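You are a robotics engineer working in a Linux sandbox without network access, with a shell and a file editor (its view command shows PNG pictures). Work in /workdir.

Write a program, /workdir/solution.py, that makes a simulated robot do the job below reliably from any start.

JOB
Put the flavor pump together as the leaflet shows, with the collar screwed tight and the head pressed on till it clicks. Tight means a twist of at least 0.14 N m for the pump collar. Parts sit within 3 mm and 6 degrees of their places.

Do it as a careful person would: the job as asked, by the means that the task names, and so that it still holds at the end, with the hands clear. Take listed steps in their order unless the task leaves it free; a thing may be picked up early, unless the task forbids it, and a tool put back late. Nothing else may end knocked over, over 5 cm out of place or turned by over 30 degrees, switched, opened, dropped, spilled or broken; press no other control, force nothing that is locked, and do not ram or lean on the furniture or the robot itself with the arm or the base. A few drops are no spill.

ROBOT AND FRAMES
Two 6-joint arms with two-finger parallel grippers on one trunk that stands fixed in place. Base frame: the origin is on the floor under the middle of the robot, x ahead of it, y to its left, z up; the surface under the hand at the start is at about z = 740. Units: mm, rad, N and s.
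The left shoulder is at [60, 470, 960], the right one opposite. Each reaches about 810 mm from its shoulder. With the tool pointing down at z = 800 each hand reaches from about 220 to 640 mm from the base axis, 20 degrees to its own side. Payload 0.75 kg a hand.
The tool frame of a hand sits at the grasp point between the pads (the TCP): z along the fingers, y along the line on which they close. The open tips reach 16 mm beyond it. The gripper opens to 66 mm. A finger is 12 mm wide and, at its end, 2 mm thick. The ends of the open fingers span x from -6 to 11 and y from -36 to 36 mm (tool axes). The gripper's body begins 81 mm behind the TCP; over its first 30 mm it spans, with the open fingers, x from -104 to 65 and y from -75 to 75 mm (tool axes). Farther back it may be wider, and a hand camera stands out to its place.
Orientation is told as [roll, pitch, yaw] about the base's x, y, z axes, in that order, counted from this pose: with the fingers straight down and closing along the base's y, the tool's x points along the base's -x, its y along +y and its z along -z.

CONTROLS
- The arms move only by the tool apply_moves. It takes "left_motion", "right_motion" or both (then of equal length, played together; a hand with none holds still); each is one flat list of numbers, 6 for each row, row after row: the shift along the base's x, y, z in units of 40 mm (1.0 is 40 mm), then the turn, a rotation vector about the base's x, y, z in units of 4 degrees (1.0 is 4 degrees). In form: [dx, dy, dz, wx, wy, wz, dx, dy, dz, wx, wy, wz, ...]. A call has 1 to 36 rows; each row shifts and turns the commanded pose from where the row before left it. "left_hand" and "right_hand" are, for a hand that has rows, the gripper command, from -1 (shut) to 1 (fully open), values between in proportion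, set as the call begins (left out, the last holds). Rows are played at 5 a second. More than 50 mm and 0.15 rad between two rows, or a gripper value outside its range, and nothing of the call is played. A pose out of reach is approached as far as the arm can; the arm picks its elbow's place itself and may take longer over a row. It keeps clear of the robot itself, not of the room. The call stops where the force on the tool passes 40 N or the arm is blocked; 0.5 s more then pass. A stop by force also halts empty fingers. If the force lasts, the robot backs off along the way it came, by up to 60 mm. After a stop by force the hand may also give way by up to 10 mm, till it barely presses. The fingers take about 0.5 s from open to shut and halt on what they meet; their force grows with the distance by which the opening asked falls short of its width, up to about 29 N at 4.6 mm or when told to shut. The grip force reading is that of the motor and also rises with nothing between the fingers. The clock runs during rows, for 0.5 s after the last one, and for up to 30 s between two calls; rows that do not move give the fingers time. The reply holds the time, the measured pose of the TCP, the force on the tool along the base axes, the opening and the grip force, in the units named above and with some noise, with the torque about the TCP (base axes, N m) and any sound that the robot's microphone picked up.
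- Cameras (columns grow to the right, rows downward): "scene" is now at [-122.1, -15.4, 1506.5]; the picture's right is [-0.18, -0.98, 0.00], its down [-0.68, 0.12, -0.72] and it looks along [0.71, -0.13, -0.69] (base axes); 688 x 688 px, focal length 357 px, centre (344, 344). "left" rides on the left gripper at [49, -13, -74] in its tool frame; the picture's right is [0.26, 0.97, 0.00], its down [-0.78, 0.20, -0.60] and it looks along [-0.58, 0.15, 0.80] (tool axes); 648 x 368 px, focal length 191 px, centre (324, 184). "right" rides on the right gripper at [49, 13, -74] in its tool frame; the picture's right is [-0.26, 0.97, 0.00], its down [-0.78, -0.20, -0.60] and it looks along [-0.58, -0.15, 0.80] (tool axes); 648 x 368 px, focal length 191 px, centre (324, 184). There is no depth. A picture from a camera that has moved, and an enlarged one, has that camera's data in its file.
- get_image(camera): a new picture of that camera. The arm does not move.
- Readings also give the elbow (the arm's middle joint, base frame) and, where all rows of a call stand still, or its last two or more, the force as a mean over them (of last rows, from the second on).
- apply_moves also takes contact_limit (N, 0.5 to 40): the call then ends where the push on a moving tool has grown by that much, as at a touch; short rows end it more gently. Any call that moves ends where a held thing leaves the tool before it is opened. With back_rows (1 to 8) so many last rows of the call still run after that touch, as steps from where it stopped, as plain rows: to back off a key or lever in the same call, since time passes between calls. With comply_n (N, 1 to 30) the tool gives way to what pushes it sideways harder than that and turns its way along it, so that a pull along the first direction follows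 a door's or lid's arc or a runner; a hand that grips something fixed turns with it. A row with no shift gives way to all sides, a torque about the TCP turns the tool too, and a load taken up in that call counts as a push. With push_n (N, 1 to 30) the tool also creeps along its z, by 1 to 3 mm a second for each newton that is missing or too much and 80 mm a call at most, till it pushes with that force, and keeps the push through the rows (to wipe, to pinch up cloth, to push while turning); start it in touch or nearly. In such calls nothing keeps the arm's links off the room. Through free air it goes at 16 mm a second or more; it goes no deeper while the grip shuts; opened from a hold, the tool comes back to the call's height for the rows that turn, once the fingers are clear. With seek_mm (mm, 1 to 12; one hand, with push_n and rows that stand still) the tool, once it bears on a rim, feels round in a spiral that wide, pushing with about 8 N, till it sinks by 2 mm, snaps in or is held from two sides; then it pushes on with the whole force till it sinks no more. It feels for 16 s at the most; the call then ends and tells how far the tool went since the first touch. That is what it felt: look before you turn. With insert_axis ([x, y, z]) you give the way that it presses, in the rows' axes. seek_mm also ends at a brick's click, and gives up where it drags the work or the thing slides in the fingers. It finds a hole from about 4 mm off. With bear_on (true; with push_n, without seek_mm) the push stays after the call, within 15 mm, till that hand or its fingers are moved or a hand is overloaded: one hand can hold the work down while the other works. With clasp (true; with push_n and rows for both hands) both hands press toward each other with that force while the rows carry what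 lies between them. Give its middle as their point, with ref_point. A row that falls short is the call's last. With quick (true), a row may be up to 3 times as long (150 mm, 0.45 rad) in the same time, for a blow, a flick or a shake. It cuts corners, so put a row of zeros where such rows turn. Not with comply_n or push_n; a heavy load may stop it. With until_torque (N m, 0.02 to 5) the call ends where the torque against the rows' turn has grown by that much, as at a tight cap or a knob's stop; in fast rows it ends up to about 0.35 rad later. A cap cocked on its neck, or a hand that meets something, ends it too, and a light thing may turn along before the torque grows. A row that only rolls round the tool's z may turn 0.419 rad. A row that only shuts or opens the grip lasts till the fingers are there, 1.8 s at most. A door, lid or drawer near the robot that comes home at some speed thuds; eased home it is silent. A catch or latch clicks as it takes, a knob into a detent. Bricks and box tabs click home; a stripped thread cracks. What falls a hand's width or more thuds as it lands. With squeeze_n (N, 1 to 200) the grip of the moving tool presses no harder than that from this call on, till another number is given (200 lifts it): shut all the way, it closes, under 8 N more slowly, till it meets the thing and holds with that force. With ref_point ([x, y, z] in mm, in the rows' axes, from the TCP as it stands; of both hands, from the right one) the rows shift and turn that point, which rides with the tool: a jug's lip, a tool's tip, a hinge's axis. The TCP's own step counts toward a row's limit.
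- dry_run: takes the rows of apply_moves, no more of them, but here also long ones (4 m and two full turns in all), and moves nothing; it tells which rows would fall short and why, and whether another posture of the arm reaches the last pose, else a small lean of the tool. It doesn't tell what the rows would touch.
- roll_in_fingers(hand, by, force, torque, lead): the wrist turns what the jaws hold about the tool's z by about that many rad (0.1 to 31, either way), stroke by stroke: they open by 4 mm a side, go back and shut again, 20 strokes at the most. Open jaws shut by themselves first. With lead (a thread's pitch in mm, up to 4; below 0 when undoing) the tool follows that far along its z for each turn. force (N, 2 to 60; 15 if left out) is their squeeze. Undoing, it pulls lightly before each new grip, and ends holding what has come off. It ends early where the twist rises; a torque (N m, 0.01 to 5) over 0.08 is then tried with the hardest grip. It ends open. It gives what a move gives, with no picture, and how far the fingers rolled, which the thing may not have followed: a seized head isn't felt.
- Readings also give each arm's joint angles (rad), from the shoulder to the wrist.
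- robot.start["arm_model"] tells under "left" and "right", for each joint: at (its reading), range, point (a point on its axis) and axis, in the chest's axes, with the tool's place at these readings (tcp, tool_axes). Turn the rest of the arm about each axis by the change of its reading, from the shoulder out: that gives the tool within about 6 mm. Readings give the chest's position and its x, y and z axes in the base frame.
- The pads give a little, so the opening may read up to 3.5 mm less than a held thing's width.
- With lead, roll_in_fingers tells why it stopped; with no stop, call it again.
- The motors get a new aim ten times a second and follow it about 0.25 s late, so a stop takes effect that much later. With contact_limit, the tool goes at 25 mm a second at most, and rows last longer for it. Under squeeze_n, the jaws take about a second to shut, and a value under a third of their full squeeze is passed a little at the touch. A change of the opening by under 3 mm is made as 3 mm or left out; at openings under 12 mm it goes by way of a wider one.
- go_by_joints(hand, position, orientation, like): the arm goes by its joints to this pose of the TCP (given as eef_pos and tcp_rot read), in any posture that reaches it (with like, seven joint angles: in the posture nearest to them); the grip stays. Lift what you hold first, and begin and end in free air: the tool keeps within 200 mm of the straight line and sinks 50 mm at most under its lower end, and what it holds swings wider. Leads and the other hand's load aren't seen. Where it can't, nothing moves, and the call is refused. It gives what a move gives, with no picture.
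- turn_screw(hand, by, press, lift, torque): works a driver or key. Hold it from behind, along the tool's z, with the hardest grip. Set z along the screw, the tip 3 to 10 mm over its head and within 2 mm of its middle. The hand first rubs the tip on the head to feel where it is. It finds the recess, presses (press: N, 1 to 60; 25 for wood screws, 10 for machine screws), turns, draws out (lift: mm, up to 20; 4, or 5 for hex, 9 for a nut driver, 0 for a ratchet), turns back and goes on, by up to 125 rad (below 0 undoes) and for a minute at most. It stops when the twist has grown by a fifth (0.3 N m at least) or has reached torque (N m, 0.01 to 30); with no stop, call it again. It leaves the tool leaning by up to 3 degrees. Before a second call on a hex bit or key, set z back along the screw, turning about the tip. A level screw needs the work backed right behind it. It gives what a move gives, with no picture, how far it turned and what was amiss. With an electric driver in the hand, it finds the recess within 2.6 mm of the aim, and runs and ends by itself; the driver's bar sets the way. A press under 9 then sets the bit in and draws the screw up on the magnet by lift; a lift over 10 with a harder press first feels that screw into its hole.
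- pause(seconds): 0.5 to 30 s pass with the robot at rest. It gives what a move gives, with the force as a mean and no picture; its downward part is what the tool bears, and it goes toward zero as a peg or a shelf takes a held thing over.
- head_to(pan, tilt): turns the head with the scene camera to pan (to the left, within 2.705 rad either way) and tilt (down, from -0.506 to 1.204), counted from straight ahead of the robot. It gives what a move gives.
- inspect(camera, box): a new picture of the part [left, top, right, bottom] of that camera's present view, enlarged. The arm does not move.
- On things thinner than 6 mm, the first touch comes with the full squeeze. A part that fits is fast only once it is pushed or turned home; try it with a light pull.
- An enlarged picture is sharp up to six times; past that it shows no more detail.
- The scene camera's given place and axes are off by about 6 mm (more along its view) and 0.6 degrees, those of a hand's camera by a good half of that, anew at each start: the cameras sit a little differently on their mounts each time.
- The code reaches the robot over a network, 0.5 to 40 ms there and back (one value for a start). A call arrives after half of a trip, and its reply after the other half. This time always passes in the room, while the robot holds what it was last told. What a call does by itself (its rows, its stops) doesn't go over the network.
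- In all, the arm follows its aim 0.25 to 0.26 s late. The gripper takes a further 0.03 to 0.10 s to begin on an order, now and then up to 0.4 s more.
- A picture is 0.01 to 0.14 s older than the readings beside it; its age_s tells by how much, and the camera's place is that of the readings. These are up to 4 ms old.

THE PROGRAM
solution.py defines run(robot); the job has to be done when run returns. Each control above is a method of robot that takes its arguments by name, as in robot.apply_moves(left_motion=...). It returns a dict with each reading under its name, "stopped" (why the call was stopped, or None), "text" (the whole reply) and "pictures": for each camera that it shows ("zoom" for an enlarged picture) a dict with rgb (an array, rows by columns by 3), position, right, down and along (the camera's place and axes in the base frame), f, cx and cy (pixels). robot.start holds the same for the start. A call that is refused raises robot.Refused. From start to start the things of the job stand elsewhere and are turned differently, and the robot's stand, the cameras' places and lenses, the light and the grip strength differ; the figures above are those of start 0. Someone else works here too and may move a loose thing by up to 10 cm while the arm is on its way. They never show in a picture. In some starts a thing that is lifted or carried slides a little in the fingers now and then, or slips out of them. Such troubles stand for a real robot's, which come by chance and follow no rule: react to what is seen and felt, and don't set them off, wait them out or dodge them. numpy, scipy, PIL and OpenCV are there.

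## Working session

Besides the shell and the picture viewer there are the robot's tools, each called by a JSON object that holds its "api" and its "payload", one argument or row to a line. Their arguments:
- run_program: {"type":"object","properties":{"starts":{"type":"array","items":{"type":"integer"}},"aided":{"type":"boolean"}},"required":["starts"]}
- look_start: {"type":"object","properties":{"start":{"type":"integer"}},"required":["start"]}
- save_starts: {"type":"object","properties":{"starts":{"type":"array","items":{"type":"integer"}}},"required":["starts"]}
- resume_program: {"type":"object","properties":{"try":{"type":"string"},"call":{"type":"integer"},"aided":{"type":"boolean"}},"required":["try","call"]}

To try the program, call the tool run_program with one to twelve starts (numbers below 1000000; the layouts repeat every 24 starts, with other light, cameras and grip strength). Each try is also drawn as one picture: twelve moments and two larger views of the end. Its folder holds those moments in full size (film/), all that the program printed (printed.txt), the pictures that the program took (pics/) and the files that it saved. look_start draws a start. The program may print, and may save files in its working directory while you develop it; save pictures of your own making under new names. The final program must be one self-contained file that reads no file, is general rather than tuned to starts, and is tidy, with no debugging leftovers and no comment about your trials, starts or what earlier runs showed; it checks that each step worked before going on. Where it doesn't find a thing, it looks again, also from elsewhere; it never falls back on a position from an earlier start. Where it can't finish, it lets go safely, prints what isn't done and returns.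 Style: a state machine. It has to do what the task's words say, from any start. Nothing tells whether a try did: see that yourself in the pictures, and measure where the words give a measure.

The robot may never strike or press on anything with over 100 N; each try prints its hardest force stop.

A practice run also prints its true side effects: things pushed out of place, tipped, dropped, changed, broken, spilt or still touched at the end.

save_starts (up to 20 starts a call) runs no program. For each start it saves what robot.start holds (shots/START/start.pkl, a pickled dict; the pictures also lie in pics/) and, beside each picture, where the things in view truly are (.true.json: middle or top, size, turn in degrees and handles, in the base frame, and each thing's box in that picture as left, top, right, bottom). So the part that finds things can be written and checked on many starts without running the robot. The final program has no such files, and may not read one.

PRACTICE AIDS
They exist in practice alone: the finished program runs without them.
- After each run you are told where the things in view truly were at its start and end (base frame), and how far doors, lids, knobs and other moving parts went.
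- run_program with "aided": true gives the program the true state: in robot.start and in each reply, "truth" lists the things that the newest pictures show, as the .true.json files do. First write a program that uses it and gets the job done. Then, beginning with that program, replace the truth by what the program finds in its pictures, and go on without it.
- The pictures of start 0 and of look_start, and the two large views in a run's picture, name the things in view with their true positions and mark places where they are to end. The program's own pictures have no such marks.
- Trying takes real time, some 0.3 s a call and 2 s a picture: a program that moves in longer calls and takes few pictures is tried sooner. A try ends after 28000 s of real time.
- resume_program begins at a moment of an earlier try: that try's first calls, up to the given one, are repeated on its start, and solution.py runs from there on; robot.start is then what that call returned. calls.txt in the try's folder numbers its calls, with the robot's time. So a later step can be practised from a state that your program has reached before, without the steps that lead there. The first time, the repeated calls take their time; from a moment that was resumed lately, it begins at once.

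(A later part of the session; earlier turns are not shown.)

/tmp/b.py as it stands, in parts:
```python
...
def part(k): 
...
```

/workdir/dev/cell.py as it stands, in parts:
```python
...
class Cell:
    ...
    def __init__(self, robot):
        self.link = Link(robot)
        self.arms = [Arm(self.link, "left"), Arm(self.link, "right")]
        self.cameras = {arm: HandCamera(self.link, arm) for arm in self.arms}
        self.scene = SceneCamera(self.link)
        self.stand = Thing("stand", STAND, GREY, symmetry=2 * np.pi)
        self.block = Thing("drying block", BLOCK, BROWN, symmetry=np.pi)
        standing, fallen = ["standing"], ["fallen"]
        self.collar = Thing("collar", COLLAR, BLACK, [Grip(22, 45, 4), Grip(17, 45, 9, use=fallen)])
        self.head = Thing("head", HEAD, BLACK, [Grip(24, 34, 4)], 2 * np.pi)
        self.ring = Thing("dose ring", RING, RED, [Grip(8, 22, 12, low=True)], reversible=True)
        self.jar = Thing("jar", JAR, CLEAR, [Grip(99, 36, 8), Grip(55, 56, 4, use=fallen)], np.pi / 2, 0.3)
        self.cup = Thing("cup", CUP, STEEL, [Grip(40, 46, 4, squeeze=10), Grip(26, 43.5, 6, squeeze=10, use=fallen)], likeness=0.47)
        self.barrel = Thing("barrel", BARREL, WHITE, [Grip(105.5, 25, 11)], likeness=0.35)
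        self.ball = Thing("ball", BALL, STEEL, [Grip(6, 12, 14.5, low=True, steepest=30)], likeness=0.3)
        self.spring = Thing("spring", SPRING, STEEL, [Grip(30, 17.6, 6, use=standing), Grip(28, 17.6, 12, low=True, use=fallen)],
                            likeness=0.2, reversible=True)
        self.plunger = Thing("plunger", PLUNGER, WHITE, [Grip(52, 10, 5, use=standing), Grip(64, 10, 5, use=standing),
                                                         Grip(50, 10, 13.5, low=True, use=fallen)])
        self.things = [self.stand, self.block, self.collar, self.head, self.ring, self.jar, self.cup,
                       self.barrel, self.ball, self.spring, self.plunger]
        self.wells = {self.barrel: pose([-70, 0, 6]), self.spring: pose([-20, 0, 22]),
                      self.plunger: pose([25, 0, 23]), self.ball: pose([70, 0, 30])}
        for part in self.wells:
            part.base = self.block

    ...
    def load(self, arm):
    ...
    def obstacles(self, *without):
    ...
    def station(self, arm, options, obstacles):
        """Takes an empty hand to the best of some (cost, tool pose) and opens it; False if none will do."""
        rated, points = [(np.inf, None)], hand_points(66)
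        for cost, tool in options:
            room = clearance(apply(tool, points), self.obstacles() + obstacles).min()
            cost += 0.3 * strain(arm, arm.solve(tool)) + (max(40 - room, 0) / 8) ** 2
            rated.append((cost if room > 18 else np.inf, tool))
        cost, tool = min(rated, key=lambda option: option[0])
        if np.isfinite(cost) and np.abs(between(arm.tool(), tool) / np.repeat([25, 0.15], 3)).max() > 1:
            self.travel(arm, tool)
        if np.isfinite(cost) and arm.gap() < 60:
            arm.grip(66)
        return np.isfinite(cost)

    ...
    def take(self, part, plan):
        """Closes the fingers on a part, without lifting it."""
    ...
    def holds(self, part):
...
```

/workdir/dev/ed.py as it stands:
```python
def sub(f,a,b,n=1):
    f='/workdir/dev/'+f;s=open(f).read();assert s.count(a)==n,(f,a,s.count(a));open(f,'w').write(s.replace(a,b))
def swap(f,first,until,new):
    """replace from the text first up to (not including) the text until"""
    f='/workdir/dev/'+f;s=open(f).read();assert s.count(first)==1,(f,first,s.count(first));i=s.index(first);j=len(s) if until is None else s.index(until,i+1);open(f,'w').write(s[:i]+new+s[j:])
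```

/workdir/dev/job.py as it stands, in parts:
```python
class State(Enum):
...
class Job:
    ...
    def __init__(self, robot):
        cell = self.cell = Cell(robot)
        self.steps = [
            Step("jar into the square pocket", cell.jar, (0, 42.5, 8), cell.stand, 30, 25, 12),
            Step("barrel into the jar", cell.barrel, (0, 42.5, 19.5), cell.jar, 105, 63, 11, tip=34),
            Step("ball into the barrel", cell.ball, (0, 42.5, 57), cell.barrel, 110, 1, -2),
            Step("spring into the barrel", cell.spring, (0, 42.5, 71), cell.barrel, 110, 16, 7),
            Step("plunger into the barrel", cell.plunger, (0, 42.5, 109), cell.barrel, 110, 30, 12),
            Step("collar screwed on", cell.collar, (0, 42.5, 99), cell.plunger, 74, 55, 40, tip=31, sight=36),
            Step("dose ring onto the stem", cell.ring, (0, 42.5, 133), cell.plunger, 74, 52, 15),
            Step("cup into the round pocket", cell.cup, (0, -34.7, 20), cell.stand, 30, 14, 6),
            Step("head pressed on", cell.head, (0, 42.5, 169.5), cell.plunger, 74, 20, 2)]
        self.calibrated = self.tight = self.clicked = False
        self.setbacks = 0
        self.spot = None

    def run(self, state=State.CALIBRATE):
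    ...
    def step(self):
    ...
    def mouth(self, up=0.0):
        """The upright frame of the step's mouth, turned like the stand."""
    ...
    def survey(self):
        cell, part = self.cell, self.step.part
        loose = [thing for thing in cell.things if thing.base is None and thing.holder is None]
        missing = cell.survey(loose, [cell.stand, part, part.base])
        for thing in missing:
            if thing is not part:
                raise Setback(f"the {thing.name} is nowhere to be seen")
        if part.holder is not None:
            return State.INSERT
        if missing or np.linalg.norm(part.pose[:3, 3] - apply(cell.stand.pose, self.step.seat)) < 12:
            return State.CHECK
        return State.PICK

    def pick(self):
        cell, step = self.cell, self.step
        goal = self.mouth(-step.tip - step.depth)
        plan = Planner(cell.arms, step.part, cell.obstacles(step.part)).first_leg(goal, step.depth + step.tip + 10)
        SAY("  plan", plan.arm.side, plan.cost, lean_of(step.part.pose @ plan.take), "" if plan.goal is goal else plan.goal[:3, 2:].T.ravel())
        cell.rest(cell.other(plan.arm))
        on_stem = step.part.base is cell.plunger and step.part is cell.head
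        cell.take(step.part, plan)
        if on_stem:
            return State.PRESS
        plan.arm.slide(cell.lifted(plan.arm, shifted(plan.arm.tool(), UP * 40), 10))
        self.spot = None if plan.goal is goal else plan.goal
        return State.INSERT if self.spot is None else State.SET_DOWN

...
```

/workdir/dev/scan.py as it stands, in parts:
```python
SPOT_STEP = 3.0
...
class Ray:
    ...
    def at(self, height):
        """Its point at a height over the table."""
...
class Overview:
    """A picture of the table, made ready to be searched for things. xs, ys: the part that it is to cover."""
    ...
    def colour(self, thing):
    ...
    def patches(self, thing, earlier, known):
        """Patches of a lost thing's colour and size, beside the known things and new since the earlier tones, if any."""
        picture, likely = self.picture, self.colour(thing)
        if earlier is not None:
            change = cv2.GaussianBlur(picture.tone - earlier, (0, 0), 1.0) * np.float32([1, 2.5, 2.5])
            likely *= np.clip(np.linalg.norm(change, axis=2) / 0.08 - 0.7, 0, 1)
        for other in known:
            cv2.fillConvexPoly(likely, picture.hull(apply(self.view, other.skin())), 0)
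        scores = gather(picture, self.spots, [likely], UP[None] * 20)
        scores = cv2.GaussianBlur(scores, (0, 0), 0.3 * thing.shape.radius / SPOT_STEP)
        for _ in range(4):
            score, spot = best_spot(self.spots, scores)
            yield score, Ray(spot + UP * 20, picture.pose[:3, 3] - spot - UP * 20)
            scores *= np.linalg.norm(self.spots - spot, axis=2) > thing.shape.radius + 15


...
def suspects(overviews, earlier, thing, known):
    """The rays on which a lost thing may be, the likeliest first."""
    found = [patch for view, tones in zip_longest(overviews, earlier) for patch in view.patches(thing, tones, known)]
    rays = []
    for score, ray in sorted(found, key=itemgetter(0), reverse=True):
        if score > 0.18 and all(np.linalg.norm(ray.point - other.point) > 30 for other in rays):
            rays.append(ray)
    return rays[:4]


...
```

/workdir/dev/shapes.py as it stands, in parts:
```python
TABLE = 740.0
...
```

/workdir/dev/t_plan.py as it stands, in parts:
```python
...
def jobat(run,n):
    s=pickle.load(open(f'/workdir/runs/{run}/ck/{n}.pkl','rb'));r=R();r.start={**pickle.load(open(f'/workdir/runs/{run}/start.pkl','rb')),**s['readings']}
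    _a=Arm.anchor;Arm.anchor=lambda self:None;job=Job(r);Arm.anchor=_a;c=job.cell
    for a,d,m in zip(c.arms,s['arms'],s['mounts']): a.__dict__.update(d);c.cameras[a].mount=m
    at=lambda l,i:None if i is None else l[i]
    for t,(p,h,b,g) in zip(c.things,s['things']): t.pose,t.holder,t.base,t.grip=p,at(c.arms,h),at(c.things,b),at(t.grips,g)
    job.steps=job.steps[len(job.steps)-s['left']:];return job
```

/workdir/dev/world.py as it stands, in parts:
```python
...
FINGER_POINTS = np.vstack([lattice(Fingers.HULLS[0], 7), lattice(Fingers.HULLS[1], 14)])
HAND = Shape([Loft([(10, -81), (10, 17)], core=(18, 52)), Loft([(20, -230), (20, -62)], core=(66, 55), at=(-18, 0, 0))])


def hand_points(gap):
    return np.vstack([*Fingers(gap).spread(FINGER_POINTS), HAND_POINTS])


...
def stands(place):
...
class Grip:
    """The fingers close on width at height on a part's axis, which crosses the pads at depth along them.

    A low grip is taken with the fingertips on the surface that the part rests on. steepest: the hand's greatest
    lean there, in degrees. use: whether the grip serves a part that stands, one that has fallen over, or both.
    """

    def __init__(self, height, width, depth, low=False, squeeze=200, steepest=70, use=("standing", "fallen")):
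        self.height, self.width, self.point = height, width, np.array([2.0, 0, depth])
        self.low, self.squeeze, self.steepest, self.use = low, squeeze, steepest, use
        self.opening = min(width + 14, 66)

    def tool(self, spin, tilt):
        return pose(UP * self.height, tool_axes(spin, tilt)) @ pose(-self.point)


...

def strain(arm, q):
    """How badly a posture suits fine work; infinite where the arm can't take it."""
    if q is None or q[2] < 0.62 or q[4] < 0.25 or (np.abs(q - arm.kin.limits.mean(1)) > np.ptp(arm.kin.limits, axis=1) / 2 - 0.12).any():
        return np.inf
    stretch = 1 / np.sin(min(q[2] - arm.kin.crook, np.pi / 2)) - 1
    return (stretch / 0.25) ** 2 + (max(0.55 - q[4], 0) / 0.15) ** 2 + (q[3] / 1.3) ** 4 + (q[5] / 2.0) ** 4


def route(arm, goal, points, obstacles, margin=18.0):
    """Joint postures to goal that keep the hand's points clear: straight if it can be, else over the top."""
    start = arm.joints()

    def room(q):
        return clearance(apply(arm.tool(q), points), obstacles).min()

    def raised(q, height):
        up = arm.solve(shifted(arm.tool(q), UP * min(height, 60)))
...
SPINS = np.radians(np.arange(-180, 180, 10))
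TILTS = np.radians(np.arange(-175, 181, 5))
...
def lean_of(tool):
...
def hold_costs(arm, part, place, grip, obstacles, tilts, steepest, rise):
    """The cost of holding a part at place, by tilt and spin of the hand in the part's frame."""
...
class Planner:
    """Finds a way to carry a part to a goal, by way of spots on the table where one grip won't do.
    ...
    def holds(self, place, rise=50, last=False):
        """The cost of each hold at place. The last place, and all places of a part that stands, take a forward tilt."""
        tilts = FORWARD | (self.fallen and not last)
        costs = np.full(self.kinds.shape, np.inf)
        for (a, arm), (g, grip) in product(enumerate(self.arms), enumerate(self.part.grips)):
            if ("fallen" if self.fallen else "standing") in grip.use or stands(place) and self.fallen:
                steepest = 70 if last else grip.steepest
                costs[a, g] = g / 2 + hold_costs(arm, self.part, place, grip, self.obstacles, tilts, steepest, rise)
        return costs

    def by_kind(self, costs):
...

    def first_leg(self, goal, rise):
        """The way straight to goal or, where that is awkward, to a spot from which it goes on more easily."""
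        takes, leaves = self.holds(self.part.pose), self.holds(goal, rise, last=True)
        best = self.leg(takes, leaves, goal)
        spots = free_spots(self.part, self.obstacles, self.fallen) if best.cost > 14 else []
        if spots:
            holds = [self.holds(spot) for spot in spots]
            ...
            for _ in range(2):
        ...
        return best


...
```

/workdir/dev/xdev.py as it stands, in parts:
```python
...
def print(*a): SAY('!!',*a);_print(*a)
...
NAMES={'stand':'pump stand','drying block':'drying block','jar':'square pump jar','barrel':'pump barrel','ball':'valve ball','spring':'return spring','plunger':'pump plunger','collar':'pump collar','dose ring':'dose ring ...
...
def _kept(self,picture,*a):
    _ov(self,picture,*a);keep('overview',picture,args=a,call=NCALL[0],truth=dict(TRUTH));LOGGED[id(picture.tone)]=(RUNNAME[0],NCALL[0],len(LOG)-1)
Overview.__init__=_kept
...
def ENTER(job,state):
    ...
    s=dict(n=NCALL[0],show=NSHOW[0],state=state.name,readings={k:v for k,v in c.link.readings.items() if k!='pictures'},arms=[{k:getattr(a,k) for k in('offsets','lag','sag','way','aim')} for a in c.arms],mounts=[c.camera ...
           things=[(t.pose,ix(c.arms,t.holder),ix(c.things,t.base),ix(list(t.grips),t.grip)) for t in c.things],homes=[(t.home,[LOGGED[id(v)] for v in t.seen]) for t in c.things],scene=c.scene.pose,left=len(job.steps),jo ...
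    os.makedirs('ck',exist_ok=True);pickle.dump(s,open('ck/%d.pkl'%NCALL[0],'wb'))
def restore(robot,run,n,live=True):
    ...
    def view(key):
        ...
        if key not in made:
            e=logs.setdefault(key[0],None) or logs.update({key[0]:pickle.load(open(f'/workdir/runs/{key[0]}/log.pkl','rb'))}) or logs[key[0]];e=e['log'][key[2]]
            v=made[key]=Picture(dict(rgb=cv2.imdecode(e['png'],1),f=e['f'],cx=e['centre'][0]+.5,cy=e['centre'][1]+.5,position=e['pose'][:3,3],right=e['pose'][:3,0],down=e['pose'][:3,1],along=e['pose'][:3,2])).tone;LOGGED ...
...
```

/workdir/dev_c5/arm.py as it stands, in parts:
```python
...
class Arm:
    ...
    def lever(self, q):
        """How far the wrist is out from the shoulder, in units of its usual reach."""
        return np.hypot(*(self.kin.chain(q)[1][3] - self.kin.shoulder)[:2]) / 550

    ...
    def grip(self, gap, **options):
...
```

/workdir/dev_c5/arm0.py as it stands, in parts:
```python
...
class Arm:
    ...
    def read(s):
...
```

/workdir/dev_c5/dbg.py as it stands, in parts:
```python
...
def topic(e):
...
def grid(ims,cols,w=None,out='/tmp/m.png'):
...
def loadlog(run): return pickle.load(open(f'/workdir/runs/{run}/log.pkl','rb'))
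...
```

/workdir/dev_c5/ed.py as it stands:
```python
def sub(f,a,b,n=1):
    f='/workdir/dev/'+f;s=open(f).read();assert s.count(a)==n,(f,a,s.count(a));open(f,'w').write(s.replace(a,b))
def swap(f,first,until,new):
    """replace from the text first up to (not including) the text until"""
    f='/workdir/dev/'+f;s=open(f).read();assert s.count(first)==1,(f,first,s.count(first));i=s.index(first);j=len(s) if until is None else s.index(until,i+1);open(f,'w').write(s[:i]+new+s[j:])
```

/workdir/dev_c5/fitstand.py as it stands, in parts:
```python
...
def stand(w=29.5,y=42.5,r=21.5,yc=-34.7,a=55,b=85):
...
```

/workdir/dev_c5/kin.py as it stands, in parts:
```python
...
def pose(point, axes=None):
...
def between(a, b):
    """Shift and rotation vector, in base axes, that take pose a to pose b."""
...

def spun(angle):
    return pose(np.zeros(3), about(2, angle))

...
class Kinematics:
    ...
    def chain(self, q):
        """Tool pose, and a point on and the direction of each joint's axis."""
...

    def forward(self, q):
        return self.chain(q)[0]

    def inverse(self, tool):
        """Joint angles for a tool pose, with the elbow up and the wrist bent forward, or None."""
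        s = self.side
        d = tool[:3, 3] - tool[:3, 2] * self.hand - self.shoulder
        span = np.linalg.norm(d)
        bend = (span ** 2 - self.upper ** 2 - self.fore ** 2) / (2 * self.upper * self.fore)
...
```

```bash
cd /workdir/dev; cat > /tmp/e3.py <<'E'
exec(open('/workdir/dev/ed.py').read())
sub('kin.py','''    def forward(self, q):
        return self.chain(q)[0]
''','''    def forward(self, q):
        return self.chain(q)[0]

    def outreach(self, q):
        """The level way from the shoulder to the wrist."""
        length = self.upper * np.sin(q[1] + self.crook) + self.fore * np.sin(q[1] + q[2])
        return length * np.array([np.cos(q[0]), self.side * np.sin(q[0])])
''')
sub('arm.py','np.hypot(*(self.kin.chain(q)[1][3] - self.kin.shoulder)[:2]) / 550','np.hypot(*self.kin.outreach(q)) / 550')
swap('world.py','def strain(','def route(','''def strain(arm, q):
    """How badly a posture suits fine work; infinite where the arm can't take it."""
    kin = arm.kin
    if q is None or q[2] < 0.62 or q[4] < 0.25 or (np.abs(q - kin.limits.mean(1)) > np.ptp(kin.limits, axis=1) / 2 - SPARE_TURN).any():
        return np.inf
    cramp = max(205 - np.hypot(*(kin.shoulder[:2] + kin.outreach(q))), 0) / 15
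    stretch = (1 / np.sin(min(q[2] - kin.crook, np.pi / 2)) - 1) / 0.25
    bend = max(0.55 - q[4], 0) / 0.15
    return np.inf if cramp > 3 else cramp ** 2 + stretch ** 2 + bend ** 2 + (q[3] / 1.3) ** 4 + (q[5] / 2.0) ** 4


''')
sub('world.py','''def hand_points(gap):''','''SPARE_TURN = np.array([0.12, 0.04, 0.12, 0.12, 0.12, 0.12])


def hand_points(gap):''')
sub('world.py','''at=(-18, 0, 0))])


SPARE''','''at=(-18, 0, 0))])
SPARE''')
sub('world.py','''use: whether the grip serves a part that stands, one that has fallen over, or both.
''','''use: whether the grip serves a part that stands, one that has fallen over, or both.
    risk: what it costs to lift a part with it that doesn't stand.
''')
sub('world.py','use=("standing", "fallen")):','use=("standing", "fallen"), risk=0):')
sub('world.py','self.low, self.squeeze, self.steepest, self.use = low, squeeze, steepest, use','self.low, self.squeeze, self.steepest, self.use, self.risk = low, squeeze, steepest, use, risk')
sub('world.py','''                costs[a, g] = g / 2 + hold_costs(arm, self.part, place, grip, self.obstacles, tilts, steepest, rise)
        return costs
''','''                costs[a, g] = hold_costs(arm, self.part, place, grip, self.obstacles, tilts, steepest, rise)
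                costs[a, g] += g / 2 + grip.risk * (not stands(place))
        return costs

    def takes(self, failed):
        """The cost of each hold where the part is, raised for those like the failed ones: arm and pose of the tool."""
        costs = self.holds(self.part.pose)
        for (a, g, i, j), (arm, tool) in product(np.argwhere(np.isfinite(costs)), failed):
            if arm is self.arms[a] and alike(tool, self.part.pose @ self.part.grips[g].tool(SPINS[j], TILTS[i]), 25, 0.22):
                costs[a, g, i, j] += 6
        return costs
''')
sub('world.py','def first_leg(self, goal, rise):','def first_leg(self, goal, rise, failed):')
sub('world.py','takes, leaves = self.holds(self.part.pose), self','takes, leaves = self.takes(failed), self')
sub('kin.py','''def spun(angle):''','''def alike(a, b, shift, angle):
    return (np.abs(between(a, b)) < np.repeat([shift, angle], 3)).all()


def spun(angle):''')
sub('cell.py','np.abs(between(arm.tool(), tool) / np.repeat([25, 0.15], 3)).max() > 1:','not alike(arm.tool(), tool, 25, 0.15):')
sub('cell.py','''[Grip(99, 36, 8), Grip(55, 56, 4, use=fallen)], np.pi / 2, 0.3)''','''[Grip(99, 36, 8, risk=40), Grip(55, 56, 4, use=fallen),
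                                             Grip(24, 56, 4, use=fallen, risk=8)], np.pi / 2, 0.3)''')
sub('job.py','''        plan = Planner(cell.arms, step.part, cell.obstacles(step.part)).first_leg(goal, step.depth + step.tip + 10)
''','''        plan = Planner(cell.arms, step.part, cell.obstacles(step.part)).first_leg(goal, step.depth + step.tip + 10, self.failed)
''')
sub('job.py','''        cell.take(step.part, plan)
''','''        self.failed.append((plan.arm, step.part.pose @ plan.take))
        cell.take(step.part, plan)
        self.failed.pop()
''')
sub('job.py','''        self.setbacks = 0
        self.spot = None
''','''        self.setbacks, self.failed, self.spot = 0, [], None
''')
sub('job.py','''        self.setbacks = 0
        return State.SURVEY if''','''        self.setbacks, self.failed = 0, []
        return State.SURVEY if''')
sub('job.py','''            return State.INSERT
        if missing''','''            return State.SET_DOWN if self.setbacks == 4 else State.INSERT
        if missing''')
sub('xdev.py',"if k not in('cell','steps')","if k not in('cell','steps','failed')")
sub('job.py','''lean_of(step.part.pose @ plan.take), ""''','''lean_of(step.part.pose @ plan.take), plan.grip.height, ""''')
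E
python3 /tmp/e3.py
cat > t_susp.py <<'E'
exec(open('/workdir/dev/t_plan.py').read())
data=[]
for d in sorted(glob.glob('/workdir/runs/'+sys.argv[1])):
    run=os.path.basename(d)
    if not os.path.exists(d+'/log.pkl'): continue
    L=loadlog(run)['log'];cks=sorted(int(os.path.basename(f)[:-4]) for f in glob.glob(d+'/ck/*'))
    for i,e in enumerate(L):
        if e['tag']=='seek' and L[i-1]['tag']=='overview' and len(L[i-1]['args'])==2:
            n=max(k for k in cks if k<=L[i-3]['call']);job=jobat(run,n);c=job.cell;s=pickle.load(open(f'{d}/ck/{n}.pkl','rb'))
            t=next(t for t in c.things if t.name==e['name']);k=c.things.index(t);earlier=[topic(L[key[2]]).tone for key in s['homes'][k][1]]
            views=[Overview(topic(v),*v['args']) for v in L[i-3:i]];t.pose=None;t.home=e['home']
            for o in c.things: o.pose=None if o is t else e['poses'][o.name];o.holder=None
            u=np.array(e['truth'][NAMES[t.name]]['centre']);known=[o for o in c.things if o.pose is not None and o.grips]
            rays=suspects(views,earlier,t,known)
            print(run[4:],e['n'],t.name,u,[int(np.linalg.norm(r.at(u[2]-TABLE)-u)) for r in rays],flush=True)
E
python3 t_susp.py '029*'; python3 - <<'E'
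exec(open('/workdir/dev/t_plan.py').read())
for run,n in(('029_start100',158),('029_start107',198),('029_start101',81)):
    try:
        job=jobat(run,n);c=job.cell;p=c.jar;t=time.time();goal=job.mouth(-25);pl=Planner(c.arms,p,c.obstacles(p)).first_leg(goal,35,[])
        print(run,pl.arm.side,pl.cost,pl.grip.height,lean_of(p.pose@pl.take),pl.goal is goal,pl.goal[:3,2:].T.ravel(),time.time()-t)
    except Exception as e: print(run,repr(e))
E
```

```text
start100 1 jar [688. 181. 792.] [6, 81]
start100 4 jar [687. 185. 792.] []
start100 7 jar [692. 187. 768.] [21, 64, 91, 171]
start101 2 jar [460. 104. 768.] [27, 27, 58, 53]
start101 6 jar [424.  29. 768.] [15, 63, 60, 100]
start101 9 jar [482.  52. 768.] [40, 40]
start102 2 jar [511.  86. 768.] [150, 89, 48, 148]
start102 6 jar [511.  86. 768.] [9, 62, 162]
start102 9 jar [561.  64. 768.] [33, 50]
start102 12 jar [527.  85. 768.] [5, 35, 50]
start102 15 jar [502.  90. 792.] [22, 43]
start103 2 jar [535. -21. 823.] [42, 61, 107]
start103 3 jar [531.   9. 822.] [46]
start103 4 jar [529. -12. 823.] [46, 58]
start103 8 jar [530. -17. 823.] [47]
start103 11 jar [532. -22. 823.] [47]
start103 12 jar [529.   0. 822.] [50]
start103 13 jar [529. -17. 823.] [50, 52]
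start107 5 jar [495.  96. 768.] [22, 74, 81]
start107 9 jar [324.   0. 768.] [38, 41, 214]
029_start100 left 28.97700345720754 24 46.14305102495282 False [ -0.87  -0.5    0.   375.47 266.25 768.09] 52.9689621925354
029_start107 right 6.477313100252319 55 39.20645561272403 True [  0.     0.     1.   609.93 -34.72 745.  ] 0.8437869548797607
029_start101 FileNotFoundError(2, 'No such file or directory')
```

```bash
cd /workdir/dev; python3 - <<'E'
exec(open('/workdir/dev/ed.py').read())
sub('scan.py','0.3 * thing.shape.radius / SPOT_STEP','0.45 * thing.shape.radius / SPOT_STEP')
sub('scan.py','if score > 0.18 and','if score > 0.11 and')
sub('t_susp.py',"for r in rays],flush","for r in rays],np.array(sorted([s for v,b in zip(views,earlier) for s,_ in v.patches(t,b,known)])[::-1][:4]),flush")
sub('t_susp.py',"            print(run[4:]","""            if len(sys.argv)>2 and f"{run[9:]}_{e['n']}" in sys.argv[2:]:
                v=views[1];ch=cv2.GaussianBlur(v.picture.tone-earlier[1],(0,0),1.)*np.float32([1,2.5,2.5]);lk=v.colour(t)*np.clip(np.linalg.norm(ch,axis=2)/.08-.7,0,1)
                data+=[v.picture.rgb,np.dstack([(255*lk).astype(np.uint8)]*3)];grid(data,4,400)
            print(run[4:]""")
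E
python3 t_susp.py '029*' 102_2 103_3 101_9 102_9
```

```text
start100 1 jar [688. 181. 792.] [8, 83, 84] [0.53 0.24 0.16 0.09]
start100 4 jar [687. 185. 792.] [11] [0.11 0.04 0.03 0.01]
start100 7 jar [692. 187. 768.] [21, 64, 93, 171] [0.32 0.18 0.16 0.15]
start101 2 jar [460. 104. 768.] [15, 78, 63, 56] [0.67 0.54 0.37 0.24]
start101 6 jar [424.  29. 768.] [12, 85, 66, 92] [0.5  0.26 0.22 0.2 ]
start101 9 jar [482.  52. 768.] [31, 47] [0.45 0.29 0.09 0.07]
start102 2 jar [511.  86. 768.] [147, 79, 57, 131] [0.55 0.21 0.16 0.14]
start102 6 jar [511.  86. 768.] [11, 69, 68, 148] [0.67 0.61 0.28 0.18]
start102 9 jar [561.  64. 768.] [36, 61, 36, 64] [0.65 0.34 0.34 0.33]
start102 12 jar [527.  85. 768.] [8, 50, 73] [0.49 0.35 0.24 0.14]
start102 15 jar [502.  90. 792.] [16, 55] [0.46 0.43 0.26 0.24]
start103 2 jar [535. -21. 823.] [39, 73, 105, 109] [0.5  0.25 0.19 0.16]
start103 3 jar [531.   9. 822.] [41, 33] [0.33 0.12 0.07 0.05]
start103 4 jar [529. -12. 823.] [42, 62] [0.39 0.19 0.09 0.08]
start103 8 jar [530. -17. 823.] [41] [0.28 0.11 0.06 0.05]
start103 11 jar [532. -22. 823.] [42] [0.21 0.06 0.04 0.04]
start103 12 jar [529.   0. 822.] [44] [0.22 0.09 0.04 0.03]
start103 13 jar [529. -17. 823.] [44, 56] [0.31 0.13 0.07 0.06]
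start107 5 jar [495.  96. 768.] [9, 68, 84, 75] [0.67 0.66 0.27 0.17]
start107 9 jar [324.   0. 768.] [23, 206, 55, 101] [0.48 0.22 0.19 0.19]
```

View /tmp/m.png

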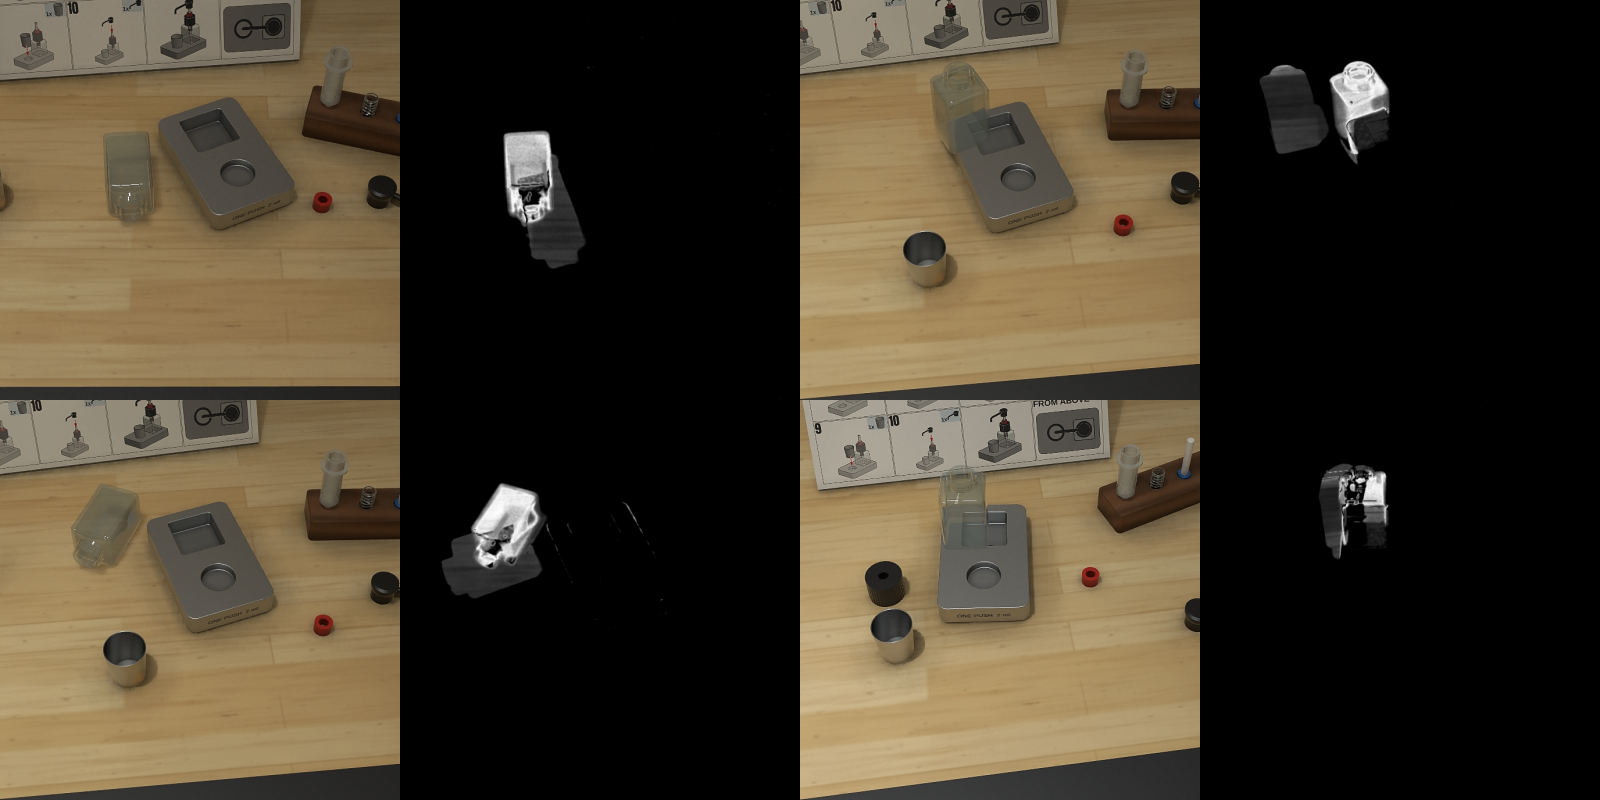

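```bash
cd /workdir/dev
python3 build.py xdev xslip; timeout 500 python3 mock.py 0 2>&1 | tail -15
```

```text
Traceback (most recent call last):
  File "/workdir/dev/mock.py", line 58, in <module>
    OUT.clear();W.update(q2=9,q4=9,n=0,state='');job=W['job']=mk(k);t0=time.time();job.run()
                                                                                   ~~~~~~~^^
  File "/workdir/dev/job.py", line 62, in run
    state = getattr(self, state.name.lower())() if count < MOST_STATES else self.give_up()
            ~~~~~~~~~~~~~~~~~~~~~~~~~~~~~~~~~^^
  File "/workdir/dev/job.py", line 105, in pick
    SAY("  plan", plan.arm.side, plan.cost, lean_of(step.part.pose @ plan.take), plan.grip.height, "" if plan.goal is goal else plan.goal[:3, 2:].T.ravel())
    ~~~^^^^^^^^^^^^^^^^^^^^^^^^^^^^^^^^^^^^^^^^^^^^^^^^^^^^^^^^^^^^^^^^^^^^^^^^^^^^^^^^^^^^^^^^^^^^^^^^^^^^^^^^^^^^^^^^^^^^^^^^^^^^^^^^^^^^^^^^^^^^^^^^^^^^^
  File "/workdir/dev/mock.py", line 28, in SAY
    if a[0]=='  plan': OUT.append('%s %s%.0f/%.0f%s'%(W['job'].step.part.name.split()[-1][:3],a[1][0].upper(),a[2],a[3],'*' if len(a[4]) else ''))
                                                                                                                               ~~~^^^^^^
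TypeError: object of type 'int' has no len()
```

```bash
cd /workdir/dev; sed -i "s/'\*' if len(a\[4\])/'*' if len(a[5])/" mock.py; (OMP_NUM_THREADS=1 timeout 560 python3 mock.py 0 1 2 3 4 5 6 > /tmp/a0.txt 2>&1 &) ; OMP_NUM_THREADS=1 timeout 560 python3 mock.py 7 8 9 10 11 12 13 > /tmp/a1.txt 2>&1; sleep 15; cat /tmp/a0.txt /tmp/a1.txt | cut -c1-220
```

```text
0 jar L6/50 | bar R8/55 | bal R7/25 | spr R6/50 | plu R6/50 | col L10/50 | sw L10/50/40 | rin L9/45 | cup L2/30 | hea R8/50 q2 0.70 INSERT collar q4 0.31 SCREW collar 7s
1 jar L8/50 | bar R4/40 | bal R5/30 | spr R3/35 | plu R2/35 | col L0/15* | col R5/40 | sw R5/35/60 | rin R4/35 | cup L2/35 | hea R4/40 q2 0.93 INSERT jar q4 0.36 INSERT jar 16s
2 jar L13/55 | bar R5/40 | bal R4/15 | spr R3/40 | plu R2/40 | col L0/20* | col R6/40 | sw R6/40/50 | rin R4/40 | cup R2/30 | hea R4/40 q2 0.83 INSERT jar q4 0.28 INSERT jar 14s
3 jar L13/60 | bar R5/40 | bal R3/10 | spr R3/40 | plu R2/40 | col L0/20* | col R5/40 | sw R6/40/60 | rin R4/40 | cup L3/35 | hea R4/45 q2 0.90 INSERT jar q4 0.30 INSERT jar 16s
4 jar L3/40 | bar R6/45 | bal R4/10 | spr R5/45 | plu R4/45 | col L7/45 | sw L7/45/50 | rin R5/45 | cup L3/40 | hea R6/50 q2 0.81 INSERT barrel q4 0.36 SCREW collar 9s
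5 jar L8/50 | bar R5/45 | bal R3/10 | spr R4/40 | plu R3/40 | col L0/15* | col R6/45 | sw R7/40/50 | rin R5/40 | cup L7/45 | hea R5/45 q2 0.90 INSERT cup q4 0.40 INSERT jar 19s
6 jar L7/50 | bar R4/40 | bal R3/10 | spr R3/40 | plu R2/35 | col L13/50 | sw R6/40/60 | rin R4/40 | cup R1/25 | hea R4/40 q2 0.68 INSERT collar q4 0.35 CHECK cup 10s
7 jar L5/50 | bar R5/40 | bal R4/20 | spr R3/40 | plu R2/40 | col L10/50 | sw R6/40/60 | rin R4/40 | cup R2/30 | hea R4/40 q2 0.74 INSERT collar q4 0.38 INSERT collar 9s
8 jar L7/50 | bar R5/40 | bal R5/20 | spr R4/40 | plu R3/40 | col L12/50 | sw R6/40/60 | rin R5/40 | cup L2/30 | hea R5/45 q2 0.70 INSERT collar q4 0.38 INSERT collar 9s
9 jar R5/45 | bar R7/55 | bal R5/10 | spr R6/45 | plu R5/50 | col L2/30* | col R10/50 | sw R10/50/60 | rin R7/45 | cup R1/30 | hea R12/50 q2 0.65 INSERT head q4 0.28 SCREW collar 15s
10 ?drying block | jar L7/55 | bar R5/35 | bal R5/25 | spr R3/35 | plu R2/35 | col L9/50 | sw R5/35/60 | rin R3/35 | cup L2/30 | hea R4/35 q2 0.82 INSERT collar q4 0.35 INSERT cup 11s
11 jar L13/60 | bar R8/50 | bal R7/25 | spr R6/50 | plu R6/50 | col L3/35* | col R10/50 | sw R10/50/50 | rin R9/45 | cup L9/50 | hea R8/50 q2 0.77 INSERT barrel q4 0.30 SCREW collar 14s
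12 jar L9/55 | bar R4/35 | bal R4/25 | spr R2/35 | plu R1/35 | col L0/15* | col R5/35 | sw R5/35/60 | rin R3/30 | cup L4/40 | hea R3/35 q2 0.92 INSERT jar q4 0.37 INSERT jar 17s
13 jar L7/50 | bar R4/40 | bal R3/10 | spr R3/35 | plu R2/35 | col L0/10* | col R5/40 | sw R6/40/60 | rin R4/35 | cup L2/35 | hea R3/40 q2 0.91 CALIBRATE jar q4 0.36 INSERT cup 18s
```

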